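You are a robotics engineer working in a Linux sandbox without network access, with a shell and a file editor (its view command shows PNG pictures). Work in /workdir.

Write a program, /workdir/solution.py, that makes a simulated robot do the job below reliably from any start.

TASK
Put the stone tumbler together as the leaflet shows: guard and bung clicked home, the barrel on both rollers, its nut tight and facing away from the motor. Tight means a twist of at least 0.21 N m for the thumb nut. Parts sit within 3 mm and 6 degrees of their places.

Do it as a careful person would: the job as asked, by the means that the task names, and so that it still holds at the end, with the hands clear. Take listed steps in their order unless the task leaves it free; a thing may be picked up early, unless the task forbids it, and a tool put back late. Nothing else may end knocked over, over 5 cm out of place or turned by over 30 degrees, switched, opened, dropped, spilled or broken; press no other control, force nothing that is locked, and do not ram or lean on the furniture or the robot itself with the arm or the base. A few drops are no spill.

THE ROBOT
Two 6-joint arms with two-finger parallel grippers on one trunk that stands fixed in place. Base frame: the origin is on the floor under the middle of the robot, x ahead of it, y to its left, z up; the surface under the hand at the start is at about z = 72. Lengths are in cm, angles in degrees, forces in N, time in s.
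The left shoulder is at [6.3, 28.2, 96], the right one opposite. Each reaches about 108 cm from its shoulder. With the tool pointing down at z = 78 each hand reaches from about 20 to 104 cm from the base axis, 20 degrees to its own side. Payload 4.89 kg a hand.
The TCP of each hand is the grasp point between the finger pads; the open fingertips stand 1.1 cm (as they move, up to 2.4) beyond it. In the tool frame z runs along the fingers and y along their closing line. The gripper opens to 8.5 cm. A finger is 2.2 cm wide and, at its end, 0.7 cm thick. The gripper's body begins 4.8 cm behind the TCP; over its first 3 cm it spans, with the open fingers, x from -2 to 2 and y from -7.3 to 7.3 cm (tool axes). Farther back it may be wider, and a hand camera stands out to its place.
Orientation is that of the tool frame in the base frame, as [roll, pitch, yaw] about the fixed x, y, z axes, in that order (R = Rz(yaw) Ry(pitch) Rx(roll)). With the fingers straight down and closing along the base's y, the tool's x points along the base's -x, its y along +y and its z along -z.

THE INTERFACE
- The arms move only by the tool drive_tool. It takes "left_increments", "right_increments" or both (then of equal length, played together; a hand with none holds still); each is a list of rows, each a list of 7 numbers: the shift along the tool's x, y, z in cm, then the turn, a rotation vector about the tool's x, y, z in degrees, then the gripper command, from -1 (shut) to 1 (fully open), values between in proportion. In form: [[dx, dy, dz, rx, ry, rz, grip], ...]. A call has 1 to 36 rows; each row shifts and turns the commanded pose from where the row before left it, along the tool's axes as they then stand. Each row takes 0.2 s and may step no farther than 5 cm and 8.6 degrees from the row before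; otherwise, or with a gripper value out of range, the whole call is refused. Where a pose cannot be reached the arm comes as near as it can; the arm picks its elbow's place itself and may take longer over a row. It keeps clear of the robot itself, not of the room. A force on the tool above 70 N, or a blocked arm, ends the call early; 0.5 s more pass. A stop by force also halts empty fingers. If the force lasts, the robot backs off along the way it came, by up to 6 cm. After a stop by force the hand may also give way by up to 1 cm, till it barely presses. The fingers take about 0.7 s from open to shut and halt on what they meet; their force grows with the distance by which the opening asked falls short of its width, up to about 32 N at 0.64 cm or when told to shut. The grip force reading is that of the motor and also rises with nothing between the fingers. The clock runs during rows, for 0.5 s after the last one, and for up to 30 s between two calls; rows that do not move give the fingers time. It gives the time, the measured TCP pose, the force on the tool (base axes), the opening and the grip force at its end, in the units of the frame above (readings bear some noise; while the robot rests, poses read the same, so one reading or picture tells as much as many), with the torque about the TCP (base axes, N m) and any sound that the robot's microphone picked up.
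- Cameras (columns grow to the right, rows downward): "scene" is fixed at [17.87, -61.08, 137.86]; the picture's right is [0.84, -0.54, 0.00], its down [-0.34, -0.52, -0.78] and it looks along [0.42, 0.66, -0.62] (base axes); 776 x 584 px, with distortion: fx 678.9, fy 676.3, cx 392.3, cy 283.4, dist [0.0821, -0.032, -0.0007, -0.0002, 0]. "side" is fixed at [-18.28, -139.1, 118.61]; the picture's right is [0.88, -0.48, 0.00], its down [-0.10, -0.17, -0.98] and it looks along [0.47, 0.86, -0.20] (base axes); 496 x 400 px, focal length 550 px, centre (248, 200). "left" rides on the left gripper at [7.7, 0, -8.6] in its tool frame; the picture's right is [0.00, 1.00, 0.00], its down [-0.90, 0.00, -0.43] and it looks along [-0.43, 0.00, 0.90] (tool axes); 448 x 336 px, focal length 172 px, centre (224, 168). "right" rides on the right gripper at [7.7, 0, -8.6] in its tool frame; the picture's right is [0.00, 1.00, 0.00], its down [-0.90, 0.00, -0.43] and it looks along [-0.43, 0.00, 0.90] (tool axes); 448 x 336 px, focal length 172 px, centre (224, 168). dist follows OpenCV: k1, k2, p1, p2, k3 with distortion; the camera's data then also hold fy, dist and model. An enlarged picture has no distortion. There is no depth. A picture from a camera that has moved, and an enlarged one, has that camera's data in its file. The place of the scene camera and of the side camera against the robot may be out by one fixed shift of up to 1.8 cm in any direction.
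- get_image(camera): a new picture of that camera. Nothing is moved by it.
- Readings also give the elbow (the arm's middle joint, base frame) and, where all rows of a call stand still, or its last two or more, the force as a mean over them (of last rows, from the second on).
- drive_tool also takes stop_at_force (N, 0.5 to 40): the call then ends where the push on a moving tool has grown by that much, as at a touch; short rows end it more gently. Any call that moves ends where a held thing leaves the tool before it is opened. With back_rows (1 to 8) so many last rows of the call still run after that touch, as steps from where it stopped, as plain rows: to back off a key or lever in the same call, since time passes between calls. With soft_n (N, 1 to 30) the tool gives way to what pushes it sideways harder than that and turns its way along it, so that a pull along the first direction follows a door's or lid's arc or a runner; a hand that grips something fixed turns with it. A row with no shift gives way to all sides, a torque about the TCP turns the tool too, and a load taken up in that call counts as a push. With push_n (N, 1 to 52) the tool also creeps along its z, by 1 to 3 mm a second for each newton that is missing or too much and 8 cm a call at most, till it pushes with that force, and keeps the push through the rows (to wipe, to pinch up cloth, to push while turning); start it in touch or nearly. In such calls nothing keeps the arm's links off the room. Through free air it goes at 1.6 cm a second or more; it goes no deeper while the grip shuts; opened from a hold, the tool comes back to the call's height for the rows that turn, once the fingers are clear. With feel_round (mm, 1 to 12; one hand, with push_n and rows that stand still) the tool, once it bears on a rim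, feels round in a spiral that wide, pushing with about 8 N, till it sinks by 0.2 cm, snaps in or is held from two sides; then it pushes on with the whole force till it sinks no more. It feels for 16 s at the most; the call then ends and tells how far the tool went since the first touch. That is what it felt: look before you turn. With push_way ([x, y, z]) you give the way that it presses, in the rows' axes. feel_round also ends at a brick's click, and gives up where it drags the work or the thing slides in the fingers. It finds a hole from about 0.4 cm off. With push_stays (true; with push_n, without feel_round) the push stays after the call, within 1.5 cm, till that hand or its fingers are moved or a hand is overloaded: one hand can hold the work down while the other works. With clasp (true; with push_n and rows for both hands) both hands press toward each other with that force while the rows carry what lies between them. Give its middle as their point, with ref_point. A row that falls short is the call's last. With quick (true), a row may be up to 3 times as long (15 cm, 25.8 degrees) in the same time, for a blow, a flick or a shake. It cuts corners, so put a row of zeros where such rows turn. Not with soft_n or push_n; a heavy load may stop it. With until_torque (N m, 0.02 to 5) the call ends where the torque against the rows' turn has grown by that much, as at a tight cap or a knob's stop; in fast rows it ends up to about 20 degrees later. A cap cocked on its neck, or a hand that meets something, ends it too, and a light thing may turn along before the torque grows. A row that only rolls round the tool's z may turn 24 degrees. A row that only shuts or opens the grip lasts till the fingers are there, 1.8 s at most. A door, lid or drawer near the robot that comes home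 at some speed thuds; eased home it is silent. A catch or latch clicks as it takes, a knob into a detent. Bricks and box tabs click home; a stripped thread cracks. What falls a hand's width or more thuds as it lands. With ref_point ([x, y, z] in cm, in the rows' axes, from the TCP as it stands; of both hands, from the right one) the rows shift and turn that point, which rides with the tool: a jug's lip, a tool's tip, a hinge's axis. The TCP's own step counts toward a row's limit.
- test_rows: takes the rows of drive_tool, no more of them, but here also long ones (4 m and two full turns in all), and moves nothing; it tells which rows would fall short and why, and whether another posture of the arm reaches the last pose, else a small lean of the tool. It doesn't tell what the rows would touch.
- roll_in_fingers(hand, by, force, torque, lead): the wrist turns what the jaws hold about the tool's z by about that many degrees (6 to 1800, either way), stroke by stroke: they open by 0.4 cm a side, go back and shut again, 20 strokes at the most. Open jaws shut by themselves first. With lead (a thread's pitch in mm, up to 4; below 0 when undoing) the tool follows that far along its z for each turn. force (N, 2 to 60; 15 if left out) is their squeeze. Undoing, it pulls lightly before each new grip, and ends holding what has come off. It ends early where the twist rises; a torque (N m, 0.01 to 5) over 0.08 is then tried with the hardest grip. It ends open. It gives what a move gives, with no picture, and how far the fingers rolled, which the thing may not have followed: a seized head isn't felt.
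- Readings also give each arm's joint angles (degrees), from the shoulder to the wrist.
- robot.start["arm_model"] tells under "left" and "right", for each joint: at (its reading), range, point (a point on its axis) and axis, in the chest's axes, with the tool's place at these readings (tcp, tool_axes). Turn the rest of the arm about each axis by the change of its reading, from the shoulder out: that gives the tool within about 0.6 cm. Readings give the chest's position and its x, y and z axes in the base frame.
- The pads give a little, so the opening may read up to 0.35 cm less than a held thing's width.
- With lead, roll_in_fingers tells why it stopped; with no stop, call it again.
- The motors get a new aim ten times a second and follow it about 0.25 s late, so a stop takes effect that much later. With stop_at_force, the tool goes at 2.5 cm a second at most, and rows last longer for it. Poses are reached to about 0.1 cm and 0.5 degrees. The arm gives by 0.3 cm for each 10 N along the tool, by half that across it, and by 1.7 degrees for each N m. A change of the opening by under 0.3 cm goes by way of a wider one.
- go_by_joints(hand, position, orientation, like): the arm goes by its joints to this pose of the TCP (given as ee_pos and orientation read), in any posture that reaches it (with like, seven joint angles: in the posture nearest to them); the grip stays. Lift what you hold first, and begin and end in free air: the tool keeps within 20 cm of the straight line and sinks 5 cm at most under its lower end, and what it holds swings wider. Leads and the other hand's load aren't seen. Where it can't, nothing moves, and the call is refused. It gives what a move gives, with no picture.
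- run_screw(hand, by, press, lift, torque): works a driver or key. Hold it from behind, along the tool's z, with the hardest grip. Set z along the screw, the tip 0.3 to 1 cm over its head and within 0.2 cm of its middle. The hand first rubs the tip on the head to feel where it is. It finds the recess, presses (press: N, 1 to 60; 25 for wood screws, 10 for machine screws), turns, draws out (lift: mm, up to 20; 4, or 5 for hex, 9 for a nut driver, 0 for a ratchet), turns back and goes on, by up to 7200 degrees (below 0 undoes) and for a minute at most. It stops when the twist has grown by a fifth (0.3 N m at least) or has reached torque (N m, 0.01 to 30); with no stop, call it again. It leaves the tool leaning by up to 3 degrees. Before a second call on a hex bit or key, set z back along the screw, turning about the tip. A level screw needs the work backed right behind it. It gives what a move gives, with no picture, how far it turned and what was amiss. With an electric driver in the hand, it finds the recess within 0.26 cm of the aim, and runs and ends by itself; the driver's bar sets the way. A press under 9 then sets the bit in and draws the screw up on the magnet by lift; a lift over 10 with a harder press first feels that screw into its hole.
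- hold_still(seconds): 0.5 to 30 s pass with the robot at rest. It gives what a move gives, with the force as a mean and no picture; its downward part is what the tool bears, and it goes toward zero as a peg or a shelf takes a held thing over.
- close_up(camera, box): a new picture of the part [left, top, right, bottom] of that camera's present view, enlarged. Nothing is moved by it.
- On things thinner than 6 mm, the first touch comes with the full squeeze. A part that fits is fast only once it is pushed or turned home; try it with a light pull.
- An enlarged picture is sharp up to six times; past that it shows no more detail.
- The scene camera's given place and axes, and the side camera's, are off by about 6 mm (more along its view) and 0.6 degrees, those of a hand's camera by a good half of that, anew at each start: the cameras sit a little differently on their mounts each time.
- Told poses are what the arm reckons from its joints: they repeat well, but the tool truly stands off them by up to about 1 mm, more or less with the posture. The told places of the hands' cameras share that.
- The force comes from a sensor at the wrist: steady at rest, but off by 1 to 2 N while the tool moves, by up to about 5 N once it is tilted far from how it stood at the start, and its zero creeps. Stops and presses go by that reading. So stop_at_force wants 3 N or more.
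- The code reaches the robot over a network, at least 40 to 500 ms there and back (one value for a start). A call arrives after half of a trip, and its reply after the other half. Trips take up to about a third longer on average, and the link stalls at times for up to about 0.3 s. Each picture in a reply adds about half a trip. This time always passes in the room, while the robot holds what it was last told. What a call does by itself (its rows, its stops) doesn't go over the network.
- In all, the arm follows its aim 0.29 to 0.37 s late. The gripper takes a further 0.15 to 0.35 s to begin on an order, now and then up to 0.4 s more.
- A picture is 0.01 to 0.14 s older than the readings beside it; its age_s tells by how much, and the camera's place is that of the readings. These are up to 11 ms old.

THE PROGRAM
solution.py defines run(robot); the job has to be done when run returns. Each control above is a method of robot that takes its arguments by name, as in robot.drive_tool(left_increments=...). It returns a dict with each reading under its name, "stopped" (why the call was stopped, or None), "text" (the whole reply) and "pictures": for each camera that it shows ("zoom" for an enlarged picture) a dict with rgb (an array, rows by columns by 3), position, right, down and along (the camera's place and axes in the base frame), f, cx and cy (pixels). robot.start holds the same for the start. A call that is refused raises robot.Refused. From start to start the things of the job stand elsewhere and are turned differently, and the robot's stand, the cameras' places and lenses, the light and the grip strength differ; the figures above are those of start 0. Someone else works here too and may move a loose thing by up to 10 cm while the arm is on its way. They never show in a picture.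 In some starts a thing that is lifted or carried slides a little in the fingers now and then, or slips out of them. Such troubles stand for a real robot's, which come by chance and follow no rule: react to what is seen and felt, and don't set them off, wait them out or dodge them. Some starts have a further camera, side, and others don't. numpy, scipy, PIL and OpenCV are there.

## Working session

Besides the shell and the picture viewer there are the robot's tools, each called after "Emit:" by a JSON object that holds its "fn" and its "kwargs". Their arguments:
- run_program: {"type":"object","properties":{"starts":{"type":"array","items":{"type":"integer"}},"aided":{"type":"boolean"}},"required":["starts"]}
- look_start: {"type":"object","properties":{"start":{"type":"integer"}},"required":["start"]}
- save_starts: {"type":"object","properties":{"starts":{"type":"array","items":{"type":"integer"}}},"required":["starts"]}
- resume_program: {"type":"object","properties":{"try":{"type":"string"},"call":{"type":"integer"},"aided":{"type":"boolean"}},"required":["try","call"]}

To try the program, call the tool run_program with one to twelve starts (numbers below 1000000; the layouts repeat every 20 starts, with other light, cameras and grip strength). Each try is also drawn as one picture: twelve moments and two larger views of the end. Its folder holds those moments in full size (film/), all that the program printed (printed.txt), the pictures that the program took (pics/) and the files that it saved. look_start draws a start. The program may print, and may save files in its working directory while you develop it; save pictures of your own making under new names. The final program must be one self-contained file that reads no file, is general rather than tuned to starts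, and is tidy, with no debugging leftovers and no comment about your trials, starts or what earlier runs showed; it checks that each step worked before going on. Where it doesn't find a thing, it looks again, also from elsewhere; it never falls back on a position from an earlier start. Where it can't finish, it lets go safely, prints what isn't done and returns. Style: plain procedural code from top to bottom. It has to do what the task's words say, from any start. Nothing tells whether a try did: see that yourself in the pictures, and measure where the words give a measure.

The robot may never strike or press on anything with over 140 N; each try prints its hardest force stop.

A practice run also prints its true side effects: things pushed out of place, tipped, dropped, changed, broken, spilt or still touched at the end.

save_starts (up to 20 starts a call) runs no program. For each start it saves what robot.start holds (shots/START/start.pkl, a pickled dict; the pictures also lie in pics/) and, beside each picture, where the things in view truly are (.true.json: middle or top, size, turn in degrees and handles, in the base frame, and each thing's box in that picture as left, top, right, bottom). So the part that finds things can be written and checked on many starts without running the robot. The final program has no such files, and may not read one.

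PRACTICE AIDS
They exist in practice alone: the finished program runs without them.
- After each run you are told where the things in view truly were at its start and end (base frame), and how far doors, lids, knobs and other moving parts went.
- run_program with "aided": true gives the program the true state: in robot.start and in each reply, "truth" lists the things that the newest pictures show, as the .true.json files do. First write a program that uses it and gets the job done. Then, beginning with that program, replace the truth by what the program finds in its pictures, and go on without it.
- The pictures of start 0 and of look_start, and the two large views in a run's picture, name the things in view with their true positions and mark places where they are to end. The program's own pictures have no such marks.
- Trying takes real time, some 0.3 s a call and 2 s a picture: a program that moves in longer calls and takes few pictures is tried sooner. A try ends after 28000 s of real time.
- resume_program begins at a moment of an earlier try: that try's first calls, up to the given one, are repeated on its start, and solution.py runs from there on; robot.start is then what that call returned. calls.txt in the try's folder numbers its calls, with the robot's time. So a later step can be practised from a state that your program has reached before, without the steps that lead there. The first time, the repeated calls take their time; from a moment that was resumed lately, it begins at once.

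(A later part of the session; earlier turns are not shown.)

```bash
cd /workdir; cat w/src/d_vision.py w/src/e_finding.py
```

```text
# ---------------------------------------------------------------- pictures

def as_view(hand, picture):
    axes = Rotation.from_matrix(np.array([picture["right"], picture["down"], picture["along"]]).T).as_matrix()
    tones = cv2.GaussianBlur(np.sqrt(picture["rgb"].astype(np.float32) / 255), (0, 0), 0.9)
    return {"hand": hand, "rgb": picture["rgb"], "tones": tones, "told": (vec(*picture["position"]), axes),
            "f": picture["f"], "centre": vec(picture["cx"], picture["cy"]) - 0.5,
            "tool": tool(hand), "opening": opening(hand)}


def camera(view):
    """The camera's pose, with the measured error of its mount."""
    return compose(view["told"], state["mount_error"][view["hand"]])


def project(view, points):
    seen = local(camera(view), points)
    return view["centre"] + view["f"] * seen[..., :2] / np.maximum(seen[..., 2:], 0.1)


def look(hand, centre, radius):
    """An enlarged picture of a ball round a point."""
    wide = dict(state["wide_view"][hand], told=compose(tool(hand), state["mount"][hand]))
    height, width = wide["rgb"].shape[:2]
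    around = np.vstack([EYE, -EYE]) @ camera(wide)[1].T
    pixels = project(wide, centre + radius * around)
    low, high = pixels.min(0), pixels.max(0)
    zoom = np.clip(min(vec(width, height) / (high - low)), 1.05, 6.0)
    half = vec(width, height) / zoom / 2
    middle = np.clip((low + high) / 2, half, vec(width, height) - half)
    box = [int(round(value)) for value in (*(middle - half), *(middle + half))]
    return as_view(hand, state["robot"].close_up(camera=hand, box=box)["pictures"]["zoom"])


def viewpoint(hand, target, distance, rotation, aside=0.0):
    """The tool pose that has the target at a distance, so many degrees from the camera's axis, away from the fingers."""
    eye, axes = state["mount"][hand]
    return target - rotation @ (eye + distance * axes @ turn(x=aside)[:, 2]), rotation


def visible_edges(form, pose, view, others=()):
    """The edge points that a view shows: their places, pixels and normals in the picture."""
    eye = camera(view)[0]
    own_eye = local(pose, eye)
    edges = [form["edges"]]
    for radius, z0, z1 in form["outlines"]:
        spread = np.arccos(min(1.0, radius / max(np.hypot(*own_eye[:2]), 1e-6)))
        for a in np.arctan2(own_eye[1], own_eye[0]) + vec(-spread, spread)[:2 if spread > 0.5 else 0]:
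            x, y = radius * np.cos(a), radius * np.sin(a)
            edges.append(line((x, y, z0), (x, y, z1), 6 + int(2 * (z1 - z0))))
    edges = np.vstack(edges)
    points = pose[0] + edges[:, :3] @ pose[1].T
    pixels = project(view, points)
    along = project(view, points + 0.01 * edges[:, 3:] @ pose[1].T) - pixels
    length = np.linalg.norm(along, axis=1)
    height, width = view["rgb"].shape[:2]
    shown = (pixels > 3).all(1) & (pixels < (width - 4, height - 4)).all(1) & (length > 0.25 * np.median(length))
    for solids, where in [(form["solids"], pose), (finger_solids(view["opening"]), view["tool"]), *others]:
        shown &= ~hidden(solids, local(where, points), local(where, eye))
    return points[shown], pixels[shown], along[shown][:, ::-1] * (1, -1) / length[shown, None]


def pixels_per_cm(view, point):
    return view["f"] / max(local(camera(view), point)[2], 1.0)


def sample(image, pixels):
    pixels = pixels.astype(np.float32)
    return cv2.remap(image, pixels[..., 0], pixels[..., 1], cv2.INTER_LINEAR, borderMode=cv2.BORDER_REPLICATE)


def edge_offsets(view, pixels, normals, reach):
    """How far along its normal the picture's edge lies from each pixel, and how clear it is (0 to 1)."""
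    steps = np.arange(-reach - 1, reach + 1.01, 0.5)
    across = pixels[:, None] + steps[None, :, None] * normals[:, None]
    sideways = (normals[:, ::-1] * (1, -1))[:, None]
    profile = sum(sample(view["tones"], across + k * sideways) for k in (-2, -1, 0, 1, 2)) / 5
    slope = np.linalg.norm(profile[:, 2:] - profile[:, :-2], axis=2)
    before, here, after = slope[:, :-2], slope[:, 1:-1], slope[:, 2:]
    steps = steps[2:-2]
    merit = np.minimum(here, 0.08) * np.exp(-0.5 * (steps / (0.6 * reach)) ** 2) * ((here >= before) & (here > after))
    best = np.arange(len(pixels)), merit.argmax(1)
    bend = np.minimum(before[best] - 2 * here[best] + after[best], -1e-9)
    offsets = steps[best[1]] + np.clip(0.25 * (before[best] - after[best]) / bend, -0.5, 0.5)
    return offsets, np.clip((here[best] - 0.008) / 0.025, 0, 1) * (merit[best] > 0)


def search(form, poses, shifts, view, step, others=()):
    """Of all poses and shifts, the pose whose edges agree best with the picture's, and its score."""
    dx, dy = (cv2.Sobel(view["tones"], cv2.CV_32F, *order, scale=1 / 8) for order in ((1, 0), (0, 1)))
    xx, yy, xy = (dx * dx).sum(2), (dy * dy).sum(2), (dx * dy).sum(2)
    field = np.dstack([xx - yy, 2 * xy]) / (xx + yy + 0.025 ** 2)[..., None]
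    field = cv2.GaussianBlur(field, (0, 0), max(0.5, 0.5 * step * pixels_per_cm(view, poses[0][0])))
    field[[0, -1]] = field[:, [0, -1]] = 0
    best = poses[0], -1.0
    for pose in poses:
        points, _, normals = visible_edges(form, pose, view, others)
        if len(points) < 12:
            continue
        wanted = np.c_[normals[:, 0] ** 2 - normals[:, 1] ** 2, 2 * normals[:, 0] * normals[:, 1]]
        scores = (sample(field, project(view, points[None] + shifts[:, None])) * wanted).sum(2).mean(1)
        if scores.max() > best[1]:
            best = shifted(pose, shifts[scores.argmax()]), float(scores.max())
    return best


def grid(step, *spans):
    """Shifts on a grid; each span is the vector out to which it goes, both ways."""
    shifts = np.zeros((1, 3))
    for span in spans:
        count = int(np.ceil(np.linalg.norm(span) / step))
        shifts = (shifts[:, None] + np.linspace(-1, 1, 2 * count + 1)[None, :, None] * span).reshape(-1, 3)
    return shifts


def fit(form, pose, views, leeway, axes=EYE, reach=0.25, others=(), mount_leeway=None):
    """Fits a shape's edges to the pictures. Gives the pose and the share of edge points that agree.

    leeway is how far the pose is expected to be off: three shifts and three turns, in the given axes.
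    With mount_leeway the error of the camera's mount is fitted too.
    """
    hand = views[0]["hand"]
    stiffness = 1 / np.maximum(np.r_[leeway, mount_leeway or np.zeros(6)], 1e-6) ** 2
    total, agreeing = np.zeros(12), 0.0
    for narrowing in (1, 1, 0.7, 0.5, 0.5, 0.35, 0.35, 0.35):
        slopes, gaps, weights, scales = [], [], [], []
        for view in views:
            points, pixels, normals = visible_edges(form, pose, view, others)
            if len(points) == 0:
                continue
            eye, lens = camera(view)
            seen = (points - eye) @ lens
            zoom = view["f"] / seen[:, 2]
            offsets, clear = edge_offsets(view, pixels, normals, max(2.5, reach * narrowing * np.median(zoom)))
            pull = np.c_[normals, -(normals * seen[:, :2]).sum(1) / seen[:, 2]]
            world = pull @ lens.T
            slopes.append(np.c_[world @ axes, np.radians(np.cross(points - pose[0], world)) @ axes,
                                -pull, -np.radians(np.cross(seen, pull))])
            gaps.append(offsets / zoom)
            weights.append(clear)
            scales.append(np.maximum(0.25 * reach * narrowing, 0.7 / zoom))
        if sum(map(len, gaps)) < 12:
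            return pose, 0.0
        slopes, gaps, weights, scales = map(np.concatenate, (slopes, gaps, weights, scales))
        change = np.zeros(12)
        for _ in range(5):
            trust = weights / (1 + ((gaps - slopes @ change) / scales) ** 2) / (5 * scales) ** 2
            change = np.linalg.solve(slopes.T @ (slopes * trust[:, None]) + np.diag(stiffness),
                                     slopes.T @ (trust * gaps) - stiffness * total)
        total += change
        pose = pose[0] + axes @ change[:3], turn(*axes @ change[3:6]) @ pose[1]
        if mount_leeway:
            state["mount_error"][hand] = compose(state["mount_error"][hand], (change[6:9], turn(*change[9:])))
        agreeing = np.mean((weights > 0.3) & (abs(gaps - slopes @ change) < np.maximum(0.045, 1.5 * scales)))
    return pose, float(agreeing)


# ---------------------------------------------------------------- finding things

# A colour is given against the table's, as bounds on the logarithms of red over green, green over blue and green.
WOOD = (-0.06, 0.15), (-0.06, 0.25), (-1.2, 0.6)
DARK = (-0.3, -0.07), (-0.3, -0.07), (-2, -0.3)
# Each thing's colour, with the height and the radius of the patch that has it.
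PATCHES = {"frame": (((-2, -0.28), (-2, -0.2), (-2, 2)), 3.0, 6.5),
           "barrel": (((0.28, 2), (-0.4, 0.22), (-3, 1)), 5.0, 4.0),
           "guard": (((0.15, 2), (0.26, 2), (-2, 2)), 3.5, 2.0),
           "lid": (((-0.3, -0.08), (-0.3, -0.08), (0.2, 2)), 1.2, 3.8),
           "nut": (((-0.15, 0.3), (0.3, 2), (-1, 2)), 1.2, 1.3),
           "bung": (DARK, 1.0, 3.4),
           **dict.fromkeys(ROLLERS, (DARK, 2.5, 1.0)),
           **dict.fromkeys(BLOCKS, (((-0.24, -0.055), (-0.16, 0.08), (-0.4, 2)), 1.6, 1.1))}
# The ways in which each part may rest, the usual one first, with the span of yaws that look different.
RESTS = {"barrel": [(EYE, 1), (turn(y=90), 360)], "lid": [(EYE, 1), (turn(y=180), 1)],
         "bung": [(EYE, 1), (turn(y=145.4), 360)], "nut": [(EYE, 1), (turn(y=90), 360), (turn(y=180), 1)],
         "guard": [(rotation, 360) for rotation in (EYE, turn(x=90), turn(x=-90), turn(y=90), turn(y=-90))],
         **dict.fromkeys(ROLLERS, [(turn(y=90), 180)]),
         **dict.fromkeys(BLOCKS, [(EYE, 180), (turn(x=90), 360), (turn(y=90), 360), (turn(x=180), 180)])}
CELL = 0.4
GROUND = np.dstack(np.meshgrid(np.arange(18, 116, CELL), np.arange(-60, 76, CELL), TABLE_Z, indexing="ij"))


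def tints(view):
    logs = np.log(cv2.GaussianBlur(view["rgb"].astype(np.float32), (0, 0), 1.0) + 4)
    return np.dstack([logs[..., 0] - logs[..., 1], logs[..., 1] - logs[..., 2], logs[..., 1]])


def coloured(view, bounds):
    """Marks the pixels whose colour lies within the bounds."""
    low, high = np.array(bounds).T + state["table_tint"][view["hand"]]
    found = tints(view)
    return ((found > low) & (found < high)).all(2).astype(np.float32)


def screens(*but):
    """All known things, as what may hide something."""
    return [(FORMS[name]["solids"], pose) for name, pose in state["poses"].items() if name not in but]


def colour_map(bounds, height, views, others=()):
    """For each cell of the ground, the share of the views that show the colour at a height, off the other things."""
    ground = GROUND + height * UP
    votes, looks = np.zeros((2, *ground.shape[:2]), np.float32)
    for view in views:
        pixels, eye = project(view, ground), camera(view)[0]
        shown = ((pixels > 0) & (pixels < vec(*view["rgb"].shape[1::-1]) - 1)).all(2)
        shown[shown] = ~hidden(finger_solids(view["opening"]), local(view["tool"], ground[shown]),
                               local(view["tool"], eye), -0.3)
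        suits = shown & (sample(coloured(view, bounds), pixels) > 0.5)
        behind = eye + (ground - eye) * (eye[2] - TABLE_Z) / (eye[2] - TABLE_Z - height)
        for solids, where in others:
            suits[suits] = ~hidden(solids, local(where, behind[suits]), local(where, eye), -0.4)
        weight = shown / np.sum((ground - eye) ** 2, 2) ** 3
        votes, looks = votes + suits * weight, looks + weight
    return (votes / np.maximum(looks, 1e-20)).astype(np.float32)


def by_socket(points, within):
    """Which of the points lie over or by a socket. The sockets look much like blocks."""
    return np.linalg.norm(local(state["poses"]["frame"], points)[..., None, :2] - SOCKETS, axis=-1).min(-1) < within


def likely_places(name, views, may_be_on=("cradle",)):
    """The places whose colour suits a thing and that no other known thing explains, the best first."""
    bounds, height, radius = PATCHES[name]
    disc = cv2.getStructuringElement(cv2.MORPH_ELLIPSE, (2 * round(radius / CELL) + 1,) * 2).astype(np.float32)
    scores = cv2.filter2D(colour_map(bounds, height, views, screens(name, *may_be_on)), -1, disc / disc.sum())
    if name in ROLLERS:
        scores = scores * cv2.GaussianBlur(scores, (0, 0), 4 / CELL) * 4
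    corner = state["poses"]["walls"][0]
    scores *= (GROUND[..., 0] > state["table_edge"] + 1) & (GROUND[..., :2] < corner[:2] - 2).all(2)
    scores = cv2.GaussianBlur(scores, (0, 0), 1.5) * np.clip((GROUND[..., 1] + 62) / 18, 0, 1)
    if name in BLOCKS:
        scores = np.where(by_socket(GROUND, 2.5), np.minimum(scores, 0.2), scores)
    places = []
    while scores.max() > 0.15 and len(places) < 8:
        places.append(GROUND[np.unravel_index(scores.argmax(), scores.shape)])
        scores[np.linalg.norm(GROUND - places[-1], axis=2) < max(3.0, 1.8 * radius)] = 0
    return places


def find_walls(views):
    """The table ends where its colour does; ahead and to the left there are walls."""
    wood = colour_map(WOOD, 0, views)
    xs, ys = GROUND[:, 0, 0], GROUND[0, :, 1]
    ahead = wood[:, (ys > -50) & (ys < 50)].mean(1) > 0.25
    aside = wood[(xs > 40) & (xs < 80)].mean(0) > 0.5
    state["poses"]["walls"] = vec(xs[ahead].max(), ys[aside].max(), TABLE_Z), EYE
    state["table_edge"] = xs[ahead].min()


def find_leaflet(views):
    """The leaflet stands behind the frame; its front edge and sides are where the table's colour ends."""
    guess = state["poses"]["frame"][0] + vec(16, 0, 0)
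    view = min(views, key=lambda view: np.linalg.norm(project(view, guess) - vec(*view["rgb"].shape[1::-1]) / 2))
    wood = cv2.GaussianBlur(cv2.morphologyEx(coloured(view, WOOD), cv2.MORPH_OPEN, np.ones((5, 5))), (0, 0), 1.0)
    poses = [(guess, turn(z=angle) @ turn(y=LEAFLET_LEAN)) for angle in range(-8, 9)]
    pose, score = search(LEAFLET, poses, grid(0.4, vec(8, 0, 0), vec(0, 18, 0)), dict(view, tones=np.dstack([wood] * 3)), 0.4)
    note("leaflet", pose[0], heading(pose[1][:, 1]) - 90, score)
    if score > 0.25:
        state["poses"]["leaflet"] = pose


def overview():
    """Pictures of the whole table from above."""
    views = []
    stations = [(42, 114, 0), (58, 113, -3), (72, 110, -10)]
    for hand, y, row in (("right", -32, stations), ("left", 0, stations), ("left", 32, stations[::-1])):
        for x, z, lean in row:
            travel(hand, (vec(x, y, z), turn(y=lean) @ DOWN))
            height, width = state["wide_view"][hand]["rgb"].shape[:2]
            box = [round(0.19 * width), 0, round(0.81 * width), round(0.62 * height)]
            views.append(as_view(hand, state["robot"].close_up(camera=hand, box=box)["pictures"]["zoom"]))
    return views


def vantage(hand, target, distance, yaw, lean):
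    """A tool pose in reach from which the camera sees a target, turned as little as may be from the yaw; or None."""
    for more in (0, 30, -30, 60, -60, 90, -90, 135, -135):
        pose = viewpoint(hand, target, distance, turn(z=yaw + more) @ turn(y=lean) @ DOWN, 11)
        if reaches(hand, pose) and clearance(placed(pose, hand_skin(opening(hand)))) > 1.5 and can_go(hand, pose):
            return pose
    return None


def hover(place, distance, hands=HANDS):
    """Brings a camera over a place, and tells whose it is."""
    for hand in sorted(hands, key=lambda hand: (hand == "left") == (place[1] < -8)):
        for lean in (0, -15, -30):
            pose = vantage(hand, place, distance, 0, lean)
            if pose:
                travel(hand, pose)
                return hand
    return None


def frame_for(hand):
    """The frame's pose, at the table's height as this arm reckons it."""
    position, rotation = state["poses"]["frame"]
    return vec(*position[:2], state["table"][hand]), rotation


def move_frame(pose):
    """Sets the frame's pose, and carries along the parts that sit in it."""
    state["poses"]["frame"] = pose
    for name in state["fitted"]:
        state["poses"][name] = compose(pose, PLACES[name])


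def locate_frame(slack, spin):
    """Measures the frame with its blocks from above, within a shift and a turn of where it was. Tells whether it is there."""
    middle = placed(state["poses"]["frame"], vec(0, ROLLER_Y, RIM_Z))
    hand = hover(middle, 28 + slack)
    if hand is None:
        return False
    spots = [PLACES[name][0] for name in BLOCKS if name in state["fitted"]]
    form = shape(FRAME["solids"] + [solid + np.repeat(spot, 2) for spot in spots for solid in BLOCK["solids"]],
                 [FRAME["edges"]] + [BLOCK["edges"] + np.r_[spot, 0, 0, 0] for spot in spots])
    frame, others, view = frame_for(hand), screens("frame", *BLOCKS), look(hand, middle, 9.5 + slack)
    step = 0.08 + 0.025 * slack
    poses = [(frame[0], turn(z=angle) @ frame[1]) for angle in np.arange(-spin, spin, 8 * step)]
    pose, _ = search(form, poses, grid(step, slack * EYE[0], slack * EYE[1]), view, step, others)
    pose, share = fit(form, pose, [view], [1, 1, slack > 2, 0, 0, 3], others=others, reach=0.3)
    note("frame located", pose[0] - frame[0], turn_between(frame[1], pose[1]), share, show=(form, pose, view))
    if share > 0.45:
        move_frame((vec(*pose[0][:2], frame[0][2]), pose[1]))
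    return share > 0.45


def find_frame(views):
    for place in likely_places("frame", views, state["fitted"])[:3]:
        move_frame((place + vec(0, 4, 0), EYE))
        if locate_frame(5.0, 24):
            return True
    return False


def calibrate(hand):
    """Measures how the hand's camera really sits, and where the frame is for this arm, from the sockets."""
    frame = state["poses"]["frame"]
    far, middle, near = (placed(frame, vec(0, y, RIM_Z)) for y in (SOCKETS[0][1], ROLLER_Y, SOCKETS[2][1]))
    views, marks = [], []
    for target, radius, distance, yaw, lean in ((middle, 10.5, 28, 0, 0), (far, 5.5, 19, 0, 0), (near, 5.5, 18, 0, 0),
                                                (near, 5.5, 18, 90, 0), (near, 5.5, 24, 40, -28),
                                                (near, 5.5, 18, -90, 0), (near, 5.5, 22, -60, 28)):
        pose = vantage(hand, target, distance, yaw, lean)
        if pose is None:
            continue
        travel(hand, pose)
        view = look(hand, target, radius)
        heights = [shifted(frame, shift) for shift in grid(0.3, 1.5 * UP)]
        pose, _ = search(FRAME, heights, grid(0.1, vec(2, 0, 0), vec(0, 2, 0)), view, 0.1)
        pose, share = fit(FRAME, pose, [view], [1, 1, 1, 0.5, 0.5, 1], reach=0.2)
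        note("calibration view", pose[0] - frame[0], share)
        if share > 0.5:
            points, pixels, _ = visible_edges(FRAME, pose, view)
            views.append(view)
            marks.append((local(pose, points), pixels))
    if len(views) < 4:
        raise Trouble(f"the {hand} camera does not make out the sockets")

    def misses(x):
        state["mount_error"][hand] = x[:3], turn(*x[3:6])
        pose = frame[0] + x[6:9], turn(z=x[9]) @ frame[1]
        return np.concatenate([(project(view, placed(pose, points)) - pixels).ravel() / pixels_per_cm(view, near)
                               for view, (points, pixels) in zip(views, marks)] + [0.1 * x[:6]])

    x = least_squares(misses, np.zeros(10)).x
    misses(x)
    pose, share = fit(FRAME, (frame[0] + x[6:9], turn(z=x[9]) @ frame[1]), views, [1, 1, 1, 0, 0, 3],
                      reach=0.2, mount_leeway=[0.5] * 6)
    note("calibrated", hand, pose[0], heading(pose[1][:, 0]), share, state["mount_error"][hand][0])
    state["poses"]["frame"], state["table"][hand] = pose, pose[0][2]


def sight_frame(view, slack):
    """Corrects the frame's place by the sockets that a view shows. Tells whether the view bears that place out."""
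    frame, others = frame_for(view["hand"]), screens("frame")
    if len(visible_edges(FRAME, frame, view, others)[0]) < 30:
        return True
    starts = frame, search(FRAME, [frame], grid(0.05, slack * EYE[0], slack * EYE[1]), view, 0.05, others)[0]
    near, far = (fit(FRAME, start, [view], [0.2, 0.2, 0, 0, 0, 0], others=others) for start in starts)
    pose, share = far if far[1] > near[1] + 0.08 else near
    note("frame", pose[0] - frame[0], share, show=(FRAME, pose, view))
    if share > 0.5:
        state["poses"]["frame"] = pose
    return share > 0.35


def resting_poses(form, rest, place):
    """The poses, for all yaws, in which a shape rests in one way with its middle over a place."""
    rotation, span = rest
    origin = -vec(*(rotation @ form["middle"])[:2], (form["skin"] @ rotation[2]).min())
    return [(place + turn(z=yaw) @ origin, turn(z=yaw) @ rotation) for yaw in np.arange(0, span, min(6, 18 / form["radius"]))]


def outline_of(name):
    """Both rollers are matched without the gear."""
    return PLAIN if name in ROLLERS else FORMS[name]


def levelled(axis):
    """The orientation of a round part that lies along an axis, with its y level and its x downward."""
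    level = np.cross(UP, axis) / np.linalg.norm(np.cross(UP, axis))
    return np.c_[np.cross(level, axis), level, axis]


def as_roller(name, pose, views):
    """A roller's pose with any gear at +z, or None if it is the other roller."""
    ends = [(pose[0], levelled(way * pose[1][:, 2])) for way in (1, -1)]
    shares = [fit(GEAR, end, views, [0.05] * 3 + [0] * 3)[1] for end in ends]
    note("gear", vec(*shares))
    return ends[np.argmax(shares)] if (max(shares) > 0.28) == (name == "geared roller") else None


def match(name, view, poses, slack):
    """The pose of a part that lies about as one of the poses has it, or None if the picture does not show that."""
    form, others = outline_of(name), screens(name, "cradle")
    step = 0.08 + 0.04 * slack
    pose, score = search(form, poses, grid(step, slack * EYE[0], slack * EYE[1]), view, step, others)
    turns = name in BLOCKS + ["guard"] or abs(pose[1][2, 2]) < 0.95
    pose, share = fit(form, pose, [view], [1, 1, 0.03, 0, 0, 5 * turns], others=others)
    note("match", name, pose[0], wrapped(heading(pose[1][:, 1]) - 90), score, share, show=(form, pose, view))
    return pose if score > 0.12 and share > 0.55 else None


def match_anyhow(name, views, place, slack):
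    """The pose that suits two views best, for a part that may have toppled, lean or lie on something; and how well."""
    form, others = outline_of(name), screens(name, "cradle", "frame")
    step = 0.08 + 0.04 * slack
    leans = grid(2, vec(0, 30, 0)) if name in ROLLERS else grid(10, vec(30, 0, 0), vec(0, 30, 0))
    ray = camera(views[0])[0] - place - PATCHES[name][1] * UP
    ray /= ray[2]
    by_frame = distance_to(FRAME["solids"], local(state["poses"]["frame"], place[None]))[0] < 4
    options = []
    for rest, lift in product(RESTS[name], (0, DECK_Z, 5.6, 9.5) if by_frame else (0, 2.0)):
        poses = resting_poses(form, rest, place + lift * ray)
        flat, _ = search(form, poses, grid(step, slack * EYE[0], slack * EYE[1]), views[0], step)
        if lift in (0, DECK_Z):
            pose, share = fit(form, flat, views, [1, 1, 0.03, 0, 0, 5 * (rest[1] > 1)], others=others)
            options.append((share, share, pose))
        middle, yaw = placed(flat, form["middle"]), flat[1] @ rest[0].T
        tilts = [yaw @ turn(*lean) @ yaw.T for lean in leans]
        leaning = [(middle + tilt @ (flat[0] - middle), tilt @ flat[1]) for tilt in tilts]
        for starts in (leaning, search(form, leaning, grid(step, EYE[0], EYE[1]), views[0], step)[:1]):
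            pose, _ = search(form, starts, np.outer(np.arange(-min(lift, 2), 3, step), ray), views[-1], step)
            pose, _ = fit(form, pose, views, [1, 1, 1, 10, 10, 10], others=others, reach=0.5)
            pose, share = fit(form, pose, views, [1, 1, 1, 10, 10, 10], others=others)
            options.append((share - 0.08, share, pose))
    _, share, pose = max(options, key=lambda option: option[0])
    note("anyhow", name, placed(pose, form["middle"]), angle_between(pose[1][:, 2], UP), vec(share), show=(form, pose, views[0]))
    note("  second", show=(form, pose, views[-1]))
    if name not in BLOCKS + ["guard"] and abs(pose[1][2, 2]) < 0.97:
        pose = pose[0], levelled(pose[1][:, 2])
    return pose, share


def still_there(hand, name, slack):
    """Measures a part again where it was. Tells whether it is still there."""
    view = look(hand, middle_of(name), FORMS[name]["radius"] + slack)
    pose = match(name, view, [state["poses"][name]], slack)
    state["poses"][name] = pose or state["poses"][name]
    return bool(pose)


def middle_of_patch(name, view, place):
    """The middle of the patch of a part's colour that lies nearest to a place."""
    cells = GROUND[colour_map(*PATCHES[name][:2], [view], screens(name, "cradle", "frame")) > 0.5]
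    for radius in (1.5, 1, 1, 1):
        near = cells[np.linalg.norm(cells - place, axis=1) < radius * FORMS[name]["radius"]]
        place = near.mean(0) if len(near) else place
    return place


def find(name, views):
    """Finds a part that stands as usual, at one of the likely places that the views show."""
    form, slack = outline_of(name), 4.0 if name in ROLLERS else 2.0
    for place in likely_places(name, views):
        hand = hover(place, 28 + form["radius"])
        if hand is None:
            continue
        place = vec(*place[:2], state["table"][hand])
        view = look(hand, place + PATCHES[name][1] * UP, form["radius"] + slack + 0.5)
        pose = match(name, view, resting_poses(form, RESTS[name][0], place + (name in ROLLERS) * CRADLE_LIFT * UP), slack)
        pose = as_roller(name, pose, [view]) if pose and name in ROLLERS else pose
        if pose:
            state["poses"][name] = pose
            return


def examine(name, place):
    """Looks at a place from two sides for a part that may lie anyhow. Gives how sure that is, and the pose."""
    form, slack = outline_of(name), 4.0 if name in ROLLERS else 2.0
    hand = hover(place, 28 + form["radius"])
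    if hand is None:
        return 0.0, None
    place = vec(*middle_of_patch(name, look(hand, place, form["radius"] + 8), place)[:2], state["table"][hand])
    middle = place + PATCHES[name][1] * UP
    views = [look(hand, middle, form["radius"] + slack + 1.5)]
    behind_motor = local(state["poses"]["frame"], place)[1] > 11
    aside = vantage(hand, middle + 3 * UP, 26 + form["radius"], -70 if behind_motor else 70, -20)
    if aside:
        travel(hand, aside)
        views.append(look(hand, middle + 3 * UP, form["radius"] + slack + 3))
    pose, share = match_anyhow(name, views, place, slack)
    if name in BLOCKS:
        share -= 0.14 if by_socket(placed(pose, form["middle"]), 1.5) else 0.08
    pose = as_roller(name, pose, views) if name in ROLLERS else pose
    return (share if pose else 0.0), pose


def places_to_search(name, last):
    """The likely places round where a part last was, and then those on the whole table."""
    hand = last and hover(vec(*last[0][:2], TABLE_Z), 36)
    if hand:
        yield from likely_places(name, [look(hand, vec(*last[0][:2], TABLE_Z), 18)], ("cradle", "frame"))
    yield from likely_places(name, overview(), ("cradle", "frame"))


def look_for(name):
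    """Looks for a part again, however it lies. A doubtful match counts only if there is no better one."""
    best = 0.58, None
    for place in places_to_search(name, state["poses"].pop(name, None)):
        best = max(best, examine(name, place), key=lambda found: found[0])
        if best[0] > 0.66:
            break
    if best[1] is None:
        raise Trouble(f"the {name} is not to be seen")
    state["poses"][name] = best[1]


def survey():
    """Finds the table, the frame, the leaflet and the parts, and calibrates both cameras."""
    views = overview()
    for hand in HANDS:
        seen = np.vstack([tints(view).reshape(-1, 3)[::7] for view in views if view["hand"] == hand])
        state["table_tint"][hand] = np.median(seen, axis=0)
    find_walls(views)
    if not find_frame(views) and not find_frame(overview()):
        raise Trouble("the frame is not to be seen")
    find_leaflet(views)
    for hand in HANDS[::-1]:
        calibrate(hand)
    for name in PARTS:
        find(name, views)
    if all(name in state["poses"] for name in ROLLERS):
        (first, axes), (second, _) = (state["poses"][name] for name in ROLLERS)
        state["poses"]["cradle"] = vec(*(first + second)[:2] / 2, TABLE_Z), turn(z=heading(axes[:, 1]))
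```

```bash
cd /workdir; cat w/src/f_handling.py
```

```text
# ---------------------------------------------------------------- picking up

# How much wider than a part the fingers come down, and the room that they then want: at ease, with care, and squeezing in.
SPARES = (1.8, 0.3), (1.0, 0.17), (0.7, -0.25)
# Where a part may be pinched with a tilted hand: the height on its axis, axes whose y is the closing line, and the width.
PINCHES = {"barrel": [(10.3, EYE, 7.78)], "bung": [(0.95, EYE, 7.76)], "lid": [(2.4, EYE, 3.56)],
           "nut": [(1.4, EYE, 2.9), (0.6, EYE, 2.9)], "guard": [(3.5, turn(z=90), 6.2), (4.4, EYE, 2.9)],
           **dict.fromkeys(BLOCKS, [(1.6, turn(z=90), 2.4), (1.6, EYE, 1.6), (1.325, turn(x=90), 2.65)]),
           **dict.fromkeys(ROLLERS, [(along, turn(z=about), 2.2 if abs(along) < 6 else 0.8)
                                     for along in (-7.8, -5, 0, 5, 7.8) for about in (-24, 0, 24)])}
# Where a part is pinched from its underside: off its axis by so much, with the fingertips so far in, and the width.
UNDERSIDES = {"bung": (0, 1.6, 7.76), "lid": (4.02, 0.65, 0.45), "nut": (0, 1.15, 2.9)}


def grips(name):
    """The tool poses, in a part's axes, in which it may be held, each with the width between the fingers."""
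    if name in BLOCKS:
        return [((vec(0, 0, 1.1 + fingertip(width)), turn(z=yaw) @ DOWN), width)
                for yaw, width in ((90, 2.4), (-90, 2.4), (0, 1.6), (180, 1.6))]
    if name in ROLLERS:
        return [((vec(0.8 - fingertip(2.2), 0, 0), turn(y=90) @ turn(z=yaw)), 2.2) for yaw in (0, 180)]
    if name == "guard":
        return [((vec(0, -0.26, 5.05 + fingertip(1.6)), turn(z=yaw) @ DOWN), 1.6) for yaw in (90, -90)]
    aside, tips, width = {"barrel": (-4.05, 6.4, 0.9), "bung": (0, 1.17, 1.8), "lid": (0, 1.3, 3.56), "nut": (0, 0.45, 2.9)}[name]
    return [(compose((np.zeros(3), turn(z=yaw)), (vec(0, aside, tips + fingertip(width)), DOWN)), width)
            for yaw in range(0, 360, 15)]


def tilted_grips(name):
    """Grips from all round a part's closing lines, for a part that has toppled or is hemmed in."""
    return [(ahead((height * UP, axes @ turn(z=half) @ DOWN @ turn(y=tilt)), depth - fingertip(width)), width)
            for height, axes, width in PINCHES[name] for half in (0, 180)
            for tilt in range(-180, 180, 15) for depth in (0.9, 0.45, 0.1, -0.3) if depth > 0.2 or name not in ROLLERS]


def underside_grips(name):
    """Grips along the axis of a round part that lies on its back."""
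    aside, tips, width = UNDERSIDES[name]
    return [(compose((np.zeros(3), turn(z=yaw)), (vec(0, side, tips - fingertip(width)), EYE)), width)
            for yaw in range(0, 360, 15) for side in {-aside, aside}]


def off_table(pose, width, table):
    """Tells whether the hand keeps off the table: the fingers just, and the rest well."""
    points = hand_skin(width)
    return (placed(pose, points)[:, 2] - np.where(points[:, 2] < -3, 1.2, 0.15)).min() > table


def way_in_is_free(name, pose, width):
    """Tells whether the hand, opened to a width, keeps clear of other things as it comes along its fingers to a part."""
    return all(clearance(placed(ahead(pose, -back), hand_skin(width)), [name]) > 0.4 for back in (5, 8.5, 12))


def landing(name, in_hand, width):
    """The tool pose that sets a held part on the origin as nearly upright as may be, and by how much it then leans.

    From a lean of 20 degrees each part falls onto its foot.
    """
    upright = in_hand[1] @ RESTS[name][0][0][2]
    tilt = heading((-upright[2], upright[0]))
    leans = (0, 10, 20, 45, 145) if name == "bung" else (0, 10, 20, 90, 110, 180)
    if abs(upright[1]) > 0.7:
        tilt, leans = 90, [90]
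    for lean in leans:
        rotation = DOWN @ turn(y=tilt - np.copysign(lean, tilt))
        points = placed(in_hand, FORMS[name]["skin"]) @ rotation.T
        pose = -vec(*points.mean(0)[:2], points[:, 2].min()), rotation
        if rotation[2, 2] < -0.3 and off_table(pose, width, -0.3):
            return pose, lean
    return None, None


def choose_grip(name, hands, candidates, spares, goal=None):
    """The hand, grip and width that leave the most room at the part and at its goal, and the opening; or None."""
    ends = [state["poses"][name]] + ([goal] if goal else [])
    options = []
    for grip, width in candidates:
        tools = [compose(end, grip) for end in ends]
        if tools[0][1][2, 2] > -0.3 or not off_table(tools[0], width, min(state["table"].values()) - 0.1):
            continue
        lean = landing(name, inverse(grip), width)[1]
        if lean is None or width > 1 and distance_to(FORMS[name]["solids"], placed(grip, hand_skin(width + 0.3))).min() < 0:
            continue
        aside, _, out = local(grip, FORMS[name]["middle"])
        missed = sum(np.linalg.norm(turn_between(tools[0][1], axes)) < 10 for axes in state["missed"])
        merit = 0.1 * width + 0.4 * (fingertip(width) - out) - 0.04 * abs(aside) - tools[0][1][2, 2] - lean / 45 - 0.3 * missed
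        for rank, hand in enumerate(hands):
            if all(reaches(hand, pose) and reaches(hand, ahead(pose, -12)) for pose in tools):
                strain = max(abs(arm_at(hand, pose)["roll"]) for pose in tools) / 1000
                options.append((merit - strain - 0.3 * rank, hand, grip, width, tools))
    for spare, wanted in spares:
        roomy = []
        for merit, hand, grip, width, tools in options:
            wide = min(width + spare, 8.5)
            room = min(clearance(placed(pose, hand_skin(wide)), [name]) for pose in tools)
            if room > wanted:
                roomy.append((merit + min(room, 1.0) * (1 if room > 0.1 else 4), hand, grip, width, wide))
        for _, hand, grip, width, wide in sorted(roomy, key=lambda option: -option[0])[:40]:
            pose = compose(ends[0], grip)
            if way_in_is_free(name, pose, max(wide, 6.0)) and can_go(hand, ahead(pose, -12), pose):
                return hand, grip, width, wide
    return None


def pick_up(name, hand, grip, width, wide):
    """Takes a part and lifts it, looking again on the way down. Tells whether it has it."""
    set_opening(hand, max(wide, 6.0))
    travel(hand, ahead(compose(state["poses"][name], grip), -12))
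    if not still_there(hand, name, 1.0):
        return False
    move(hand, ahead(compose(state["poses"][name], grip), -5))
    if not still_there(hand, name, 0.4):
        return False
    pose = compose(state["poses"][name], grip)
    set_opening(hand, wide)
    move(hand, ahead(pose, -5))
    if feel_to(hand, pose, 6.0, 0.5) < 0.4:
        move(hand, pose, exact=True)
        set_opening(hand, 0)
        note("gripped", name, opening(hand), width, state["readings"][hand + "_finger_force"], angle_between(pose[1][:, 2], -UP))
        if -0.4 < opening(hand) - width < 0.35:
            state["held"][hand] = name, compose(inverse(tool(hand)), state["poses"][name])
            move(hand, shifted(tool(hand), 3 * UP), pace=1.0)
            return True
    state["missed"].append(pose[1])
    let_go(hand, wide)
    return False


def held_pose(form, pose, views, level):
    """The simplest of these that the pictures bear out: the part has stayed, slid out, slid anyhow, or swung."""
    pads, axes = ahead(views[0]["tool"], 1.7)
    x, y, z = axes.T
    swings = [(pads + swing @ (pose[0] - pads), swing @ pose[1]) for swing in (turn(*y * a) for a in range(-30, 31, 3))]
    anyhow = grid(0.1, 1.4 * x, 0.1 * y, 1.4 * z)
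    options = []
    for doubt, poses, shifts, leeway in ((0.0, [pose], grid(0.1), [0.3, 0.3, 0, 0.3, 0.3, 0.3]),
                                         (0.03, [pose], grid(0.1, 1.6 * z), [0.04, 0.3, 0.3, 0.3, 0.3, 0.3]),
                                         (0.06, [pose], anyhow, [0.3, 0.3, 0.3, 0.3, 0.3, 0.3]),
                                         (0.12, swings, anyhow, [0.3, 0.3, 0.3, 0.5, 5, 0.5]))[2 * level:]:
        for start in [pose] + [search(form, poses, shifts, view, 0.1)[0] for view in views]:
            found, share = fit(form, start, views, leeway, axes)
            options.append((share - doubt, share, found))
    note("options", vec(*[option[1] for option in options]))
    return max(options, key=lambda option: option[0])[:0:-1]


def measure_held(hand):
    """Advances by 2.5 cm and measures how the part sits between the fingers, against two backgrounds."""
    name = state["held"][hand][0]
    form = FORMS[name]
    first = look(hand, middle_of(name), form["radius"] + 1.0)
    move(hand, ahead(tool(hand), 2.5), pace=1.5)
    first.update(told=compose(tool(hand), compose(inverse(first["tool"]), first["told"])), tool=tool(hand))
    views = [look(hand, middle_of(name), form["radius"] + 1.0), first]
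    pose, share = held_pose(form, state["poses"][name], views, tool(hand)[1][2, 2] > -0.5)
    note("held", name, local(tool(hand), pose[0]) - state["held"][hand][1][0], state["held"][hand][1][1] @ turn_between(state["poses"][name][1], pose[1]), share,
         show=(form, pose, views[0]))
    if share < 0.45:
        raise Trouble(f"the {name} is not to be made out between the fingers")
    state["poses"][name] = pose
    state["held"][hand] = name, compose(inverse(tool(hand)), pose)


def tool_for(hand, pose):
    """The tool pose that puts the held part at a pose."""
    return compose(pose, inverse(state["held"][hand][1]))


def free_places(name, hand):
    """Places on the table that both hands reach, by the room round them and their nearness."""
    places = GROUND[::5, ::5].reshape(-1, 3)
    room = np.min([distance_to(solids, local(where, places + UP)) for solids, where in screens(name)]
                  + [places[:, 0] - max(state["table_edge"], 25), places[:, 1] + 52], axis=0)
    wish = np.minimum(room - FORMS[name]["radius"], 8) - 0.02 * np.linalg.norm(places - tool(hand)[0], axis=1)
    for index in np.argsort(-wish):
        if room[index] > min(FORMS[name]["radius"], 5) + 2 and all(
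                reaches(either, (places[index] + lift * UP, DOWN)) for either in HANDS for lift in (3, 20)):
            yield vec(*places[index, :2], state["table"][hand])


def set_down(hand):
    """Stands the held part on a free place, as nearly upright as the grip allows."""
    name, in_hand = state["held"][hand]
    width = round(opening(hand), 1)
    over_origin = landing(name, in_hand, width)[0] or (vec(0, 0, 4), DOWN)
    points = np.vstack([hand_skin(width + 1.8), placed(in_hand, FORMS[name]["skin"])])
    for place in free_places(name, hand):
        for yaw in (0, 45, -45, 90, -90, 135, -135):
            pose = compose((place, turn(z=yaw)), over_origin)
            if (all(reaches(hand, near) for near in (pose, ahead(pose, -6), shifted(pose, 16 * UP)))
                    and clearance(placed(pose, points), [name]) > 1.5 and way_in_is_free(name, pose, width + 1.8)
                    and can_go(hand, shifted(pose, 2.5 * UP), pose, ahead(pose, -6))):
                travel(hand, shifted(pose, 2.5 * UP))
                feel_to(hand, shifted(pose, -0.5 * UP), 3.5, 0.12)
                note("set down", name, tool(hand)[0] - pose[0], angle_between(pose[1][:, 2], -UP), yaw)
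                let_go(hand, width + 1.8)
                return
    raise Trouble(f"there is no free place for the {name}")


def hand_over(giver):
    """Passes a part that is held by its underside to the other hand, whose fingers cross the giver's. Gives that hand."""
    name, taker = state["held"][giver][0], other_hand(giver)
    facing = {"left": turn(z=-45) @ turn(y=-90) @ DOWN, "right": turn(z=-45) @ turn(y=90) @ DOWN}
    travel(giver, (vec(45, -22, TABLE_Z + 27), facing[giver]))
    measure_held(giver)
    pose, width = min(((compose(state["poses"][name], grip), width) for grip, width in grips(name)),
                      key=lambda option: np.linalg.norm(turn_between(option[0][1], facing[taker] @ turn(z=90))))
    state["parked"].add(giver)
    try:
        set_opening(taker, width + 2.5)
        travel(taker, ahead(pose, -10))
        if feel_to(taker, pose, 4.0, 0.4) < 0.5:
            set_opening(taker, 0)
    finally:
        state["parked"].discard(giver)
    note("handed", local(pose, tool(taker)[0]), opening(taker), force(taker))
    if abs(opening(taker) - width) > 0.4:
        let_go(taker, width + 2.5, 10)
        raise Trouble(f"the {taker} hand does not get hold of the {name}")
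    state["held"][taker] = name, compose(inverse(tool(taker)), state["poses"][name])
    let_go(giver, opening(giver) + 1.8, 10)
    return taker


def put_aside(name):
    """Moves a part to a free place, righting it if it has toppled. Tells whether there was room to grip it."""
    on_back = name in UNDERSIDES and state["poses"][name][1][2, 2] < -0.3
    from_below = on_back and choose_grip(name, HANDS, underside_grips(name), SPARES)
    choice = (from_below or choose_grip(name, HANDS, grips(name), SPARES[:2])
              or choose_grip(name, HANDS, tilted_grips(name), SPARES))
    if choice and pick_up(name, *choice):
        set_down(hand_over(choice[0]) if from_below else choice[0])
    if choice:
        look_for(name)
    return bool(choice)


def loose_parts_by(form, pose, within):
    """The loose parts that lie within a distance of a shape, the nearest first."""
    gaps = {name: distance_to(form["solids"], local(pose, placed(state["poses"][name], FORMS[name]["skin"]))).min()
            for name in PARTS if name in state["poses"] and name not in state["fitted"]}
    return [name for name in sorted(gaps, key=gaps.get) if gaps[name] < within]


def fetch(name, hands, goal=None):
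    """Picks a part up in a grip that suits its goal, if need be by way of a free place. Tells with which hand."""
    state["missed"] = []
    if name not in state["poses"]:
        look_for(name)
    for _ in range(8):
        choice = choose_grip(name, hands, grips(name), SPARES[:2], goal)
        if choice and pick_up(name, *choice):
            return choice[0]
        if choice:
            look_for(name)
        elif not put_aside(name):
            if not any(put_aside(other) for other in loose_parts_by(FORMS[name], state["poses"][name], 7) if other != name):
                raise Trouble(f"there is no room to grip the {name}")
    raise Trouble(f"the {name} could not be picked up")
```

```bash
cd /workdir; cat w/src/g_steps.py
```

```text
# ---------------------------------------------------------------- the parts that go in from above

def place_of(name, hand="left"):
    return compose(frame_for(hand), PLACES[name])


def line_up(name, height, radius):
    """Fetches a part and holds it over its place. Gives the hand and the tool pose that has the part home."""
    hand = fetch(name, HANDS, place_of(name))
    travel(hand, shifted(tool_for(hand, place_of(name, hand)), (height + 2.5) * UP))
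    measure_held(hand)
    if not sight_frame(look(hand, place_of(name, hand)[0] + 0.7 * UP, radius), 0.4):
        raise Trouble("the frame is not where it was")
    return hand, tool_for(hand, place_of(name, hand))


def short_of(hand, home):
    return -local(home, tool(hand)[0])[2]


def feel_home(hand, home, push, pace=0.1, spiral=4):
    """Feels the held part into its place, searching round where it meets a rim. Tells whether it got there."""
    for _ in range(3):
        feel_to(hand, ahead(tool(hand), short_of(hand, home) + 0.5), 4.0, pace)
        note("lowered", local(home, tool(hand)[0]))
        for options in ({"push_n": 5}, {"push_n": push, "feel_round": spiral}):
            if short_of(hand, home) > 0.35:
                drive(hand, still(5), **options)
                note("felt", options, local(home, tool(hand)[0]))
        if short_of(hand, home) <= 0.35:
            return True
    return False


def click_home(hand, home):
    """Feels the held part into its place and presses harder and harder till it clicks. Tells whether it is fast."""
    clicks = state["clicks"]
    if not feel_home(hand, home, 8) and state["clicks"] == clicks:
        return False
    for options in ({"push_n": 8}, {"push_n": 12}, {"push_n": 12, "feel_round": 3}, {"push_n": 20}):
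        if state["clicks"] == clicks:
            drive(hand, still(6), **options)
    return state["clicks"] > clicks or holds_fast(hand)


def holds_fast(hand):
    """Tells whether the held part resists a light pull."""
    drive(hand, still(5), push_n=1)
    return feel_to(hand, ahead(tool(hand), -0.6), 3.5, 0.05) > 0.2


def check_seat(hand, name):
    """Lets go of a part and looks whether it sits in its place."""
    let_go(hand, opening(hand) + 1.5, 3)
    set_opening(hand, 6.5)
    back_off(hand, 6)
    state["poses"][name], views = place_of(name, hand), []
    for yaw in (60, -60, None):
        views.append(look(hand, middle_of(name), FORMS[name]["radius"] + 1.5))
        sight_frame(views[-1], 0.4)
        place = place_of(name, hand)
        pose, share = fit(FORMS[name], place, views, [0.3, 0.3, 0.1, 1, 1, 1], others=screens(name), reach=0.4)
        note("seat", name, pose[0] - place[0], turn_between(place[1], pose[1]), share, show=(FORMS[name], pose, views[-1]))
        if share > 0.55 and np.linalg.norm(pose[0] - place[0]) < 0.26:
            return
        aside = yaw and vantage(hand, middle_of(name), 24, yaw, -10)
        if aside:
            travel(hand, aside)
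    raise Trouble(f"the {name} does not sit in its place")


def fit_block(name):
    hand, home = line_up(name, 4.8, 2.8)
    move(hand, shifted(home, 1.1 * UP), exact=True)
    if not feel_home(hand, home, 10, 0.08):
        raise Trouble(f"{name} does not go into its socket")
    drive(hand, still(6), push_n=10)
    check_seat(hand, name)


def fit_roller(name):
    """The later work pushes toward the motor, so the geared roller is laid a little short of its place."""
    hand, home = line_up(name, 6.0, 10)
    home = shifted(home, -0.08 * (name == "geared roller") * state["poses"]["frame"][1][:, 1])
    move(hand, shifted(home, 2.5 * UP), exact=True)
    if not feel_home(hand, home, 6):
        raise Trouble(f"the {name} does not go into its bearings")
    check_seat(hand, name)


def fit_guard(name):
    """The guard ends close by the motor, so it keeps off it till it is past the motor's top."""
    hand, home = line_up(name, 8.3, 7)
    off_motor = -state["poses"]["frame"][1][:, 1]
    home = shifted(home, 0.08 * off_motor)
    move(hand, shifted(home, 7.2 * UP + 0.3 * off_motor), exact=True)
    if feel_to(hand, shifted(home, 5.5 * UP + 0.3 * off_motor), 4.0, 0.15) < 0.4:
        move(hand, shifted(home, 5.5 * UP), exact=True)
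    if not click_home(hand, home):
        raise Trouble("the guard does not click home")
    check_seat(hand, name)
```

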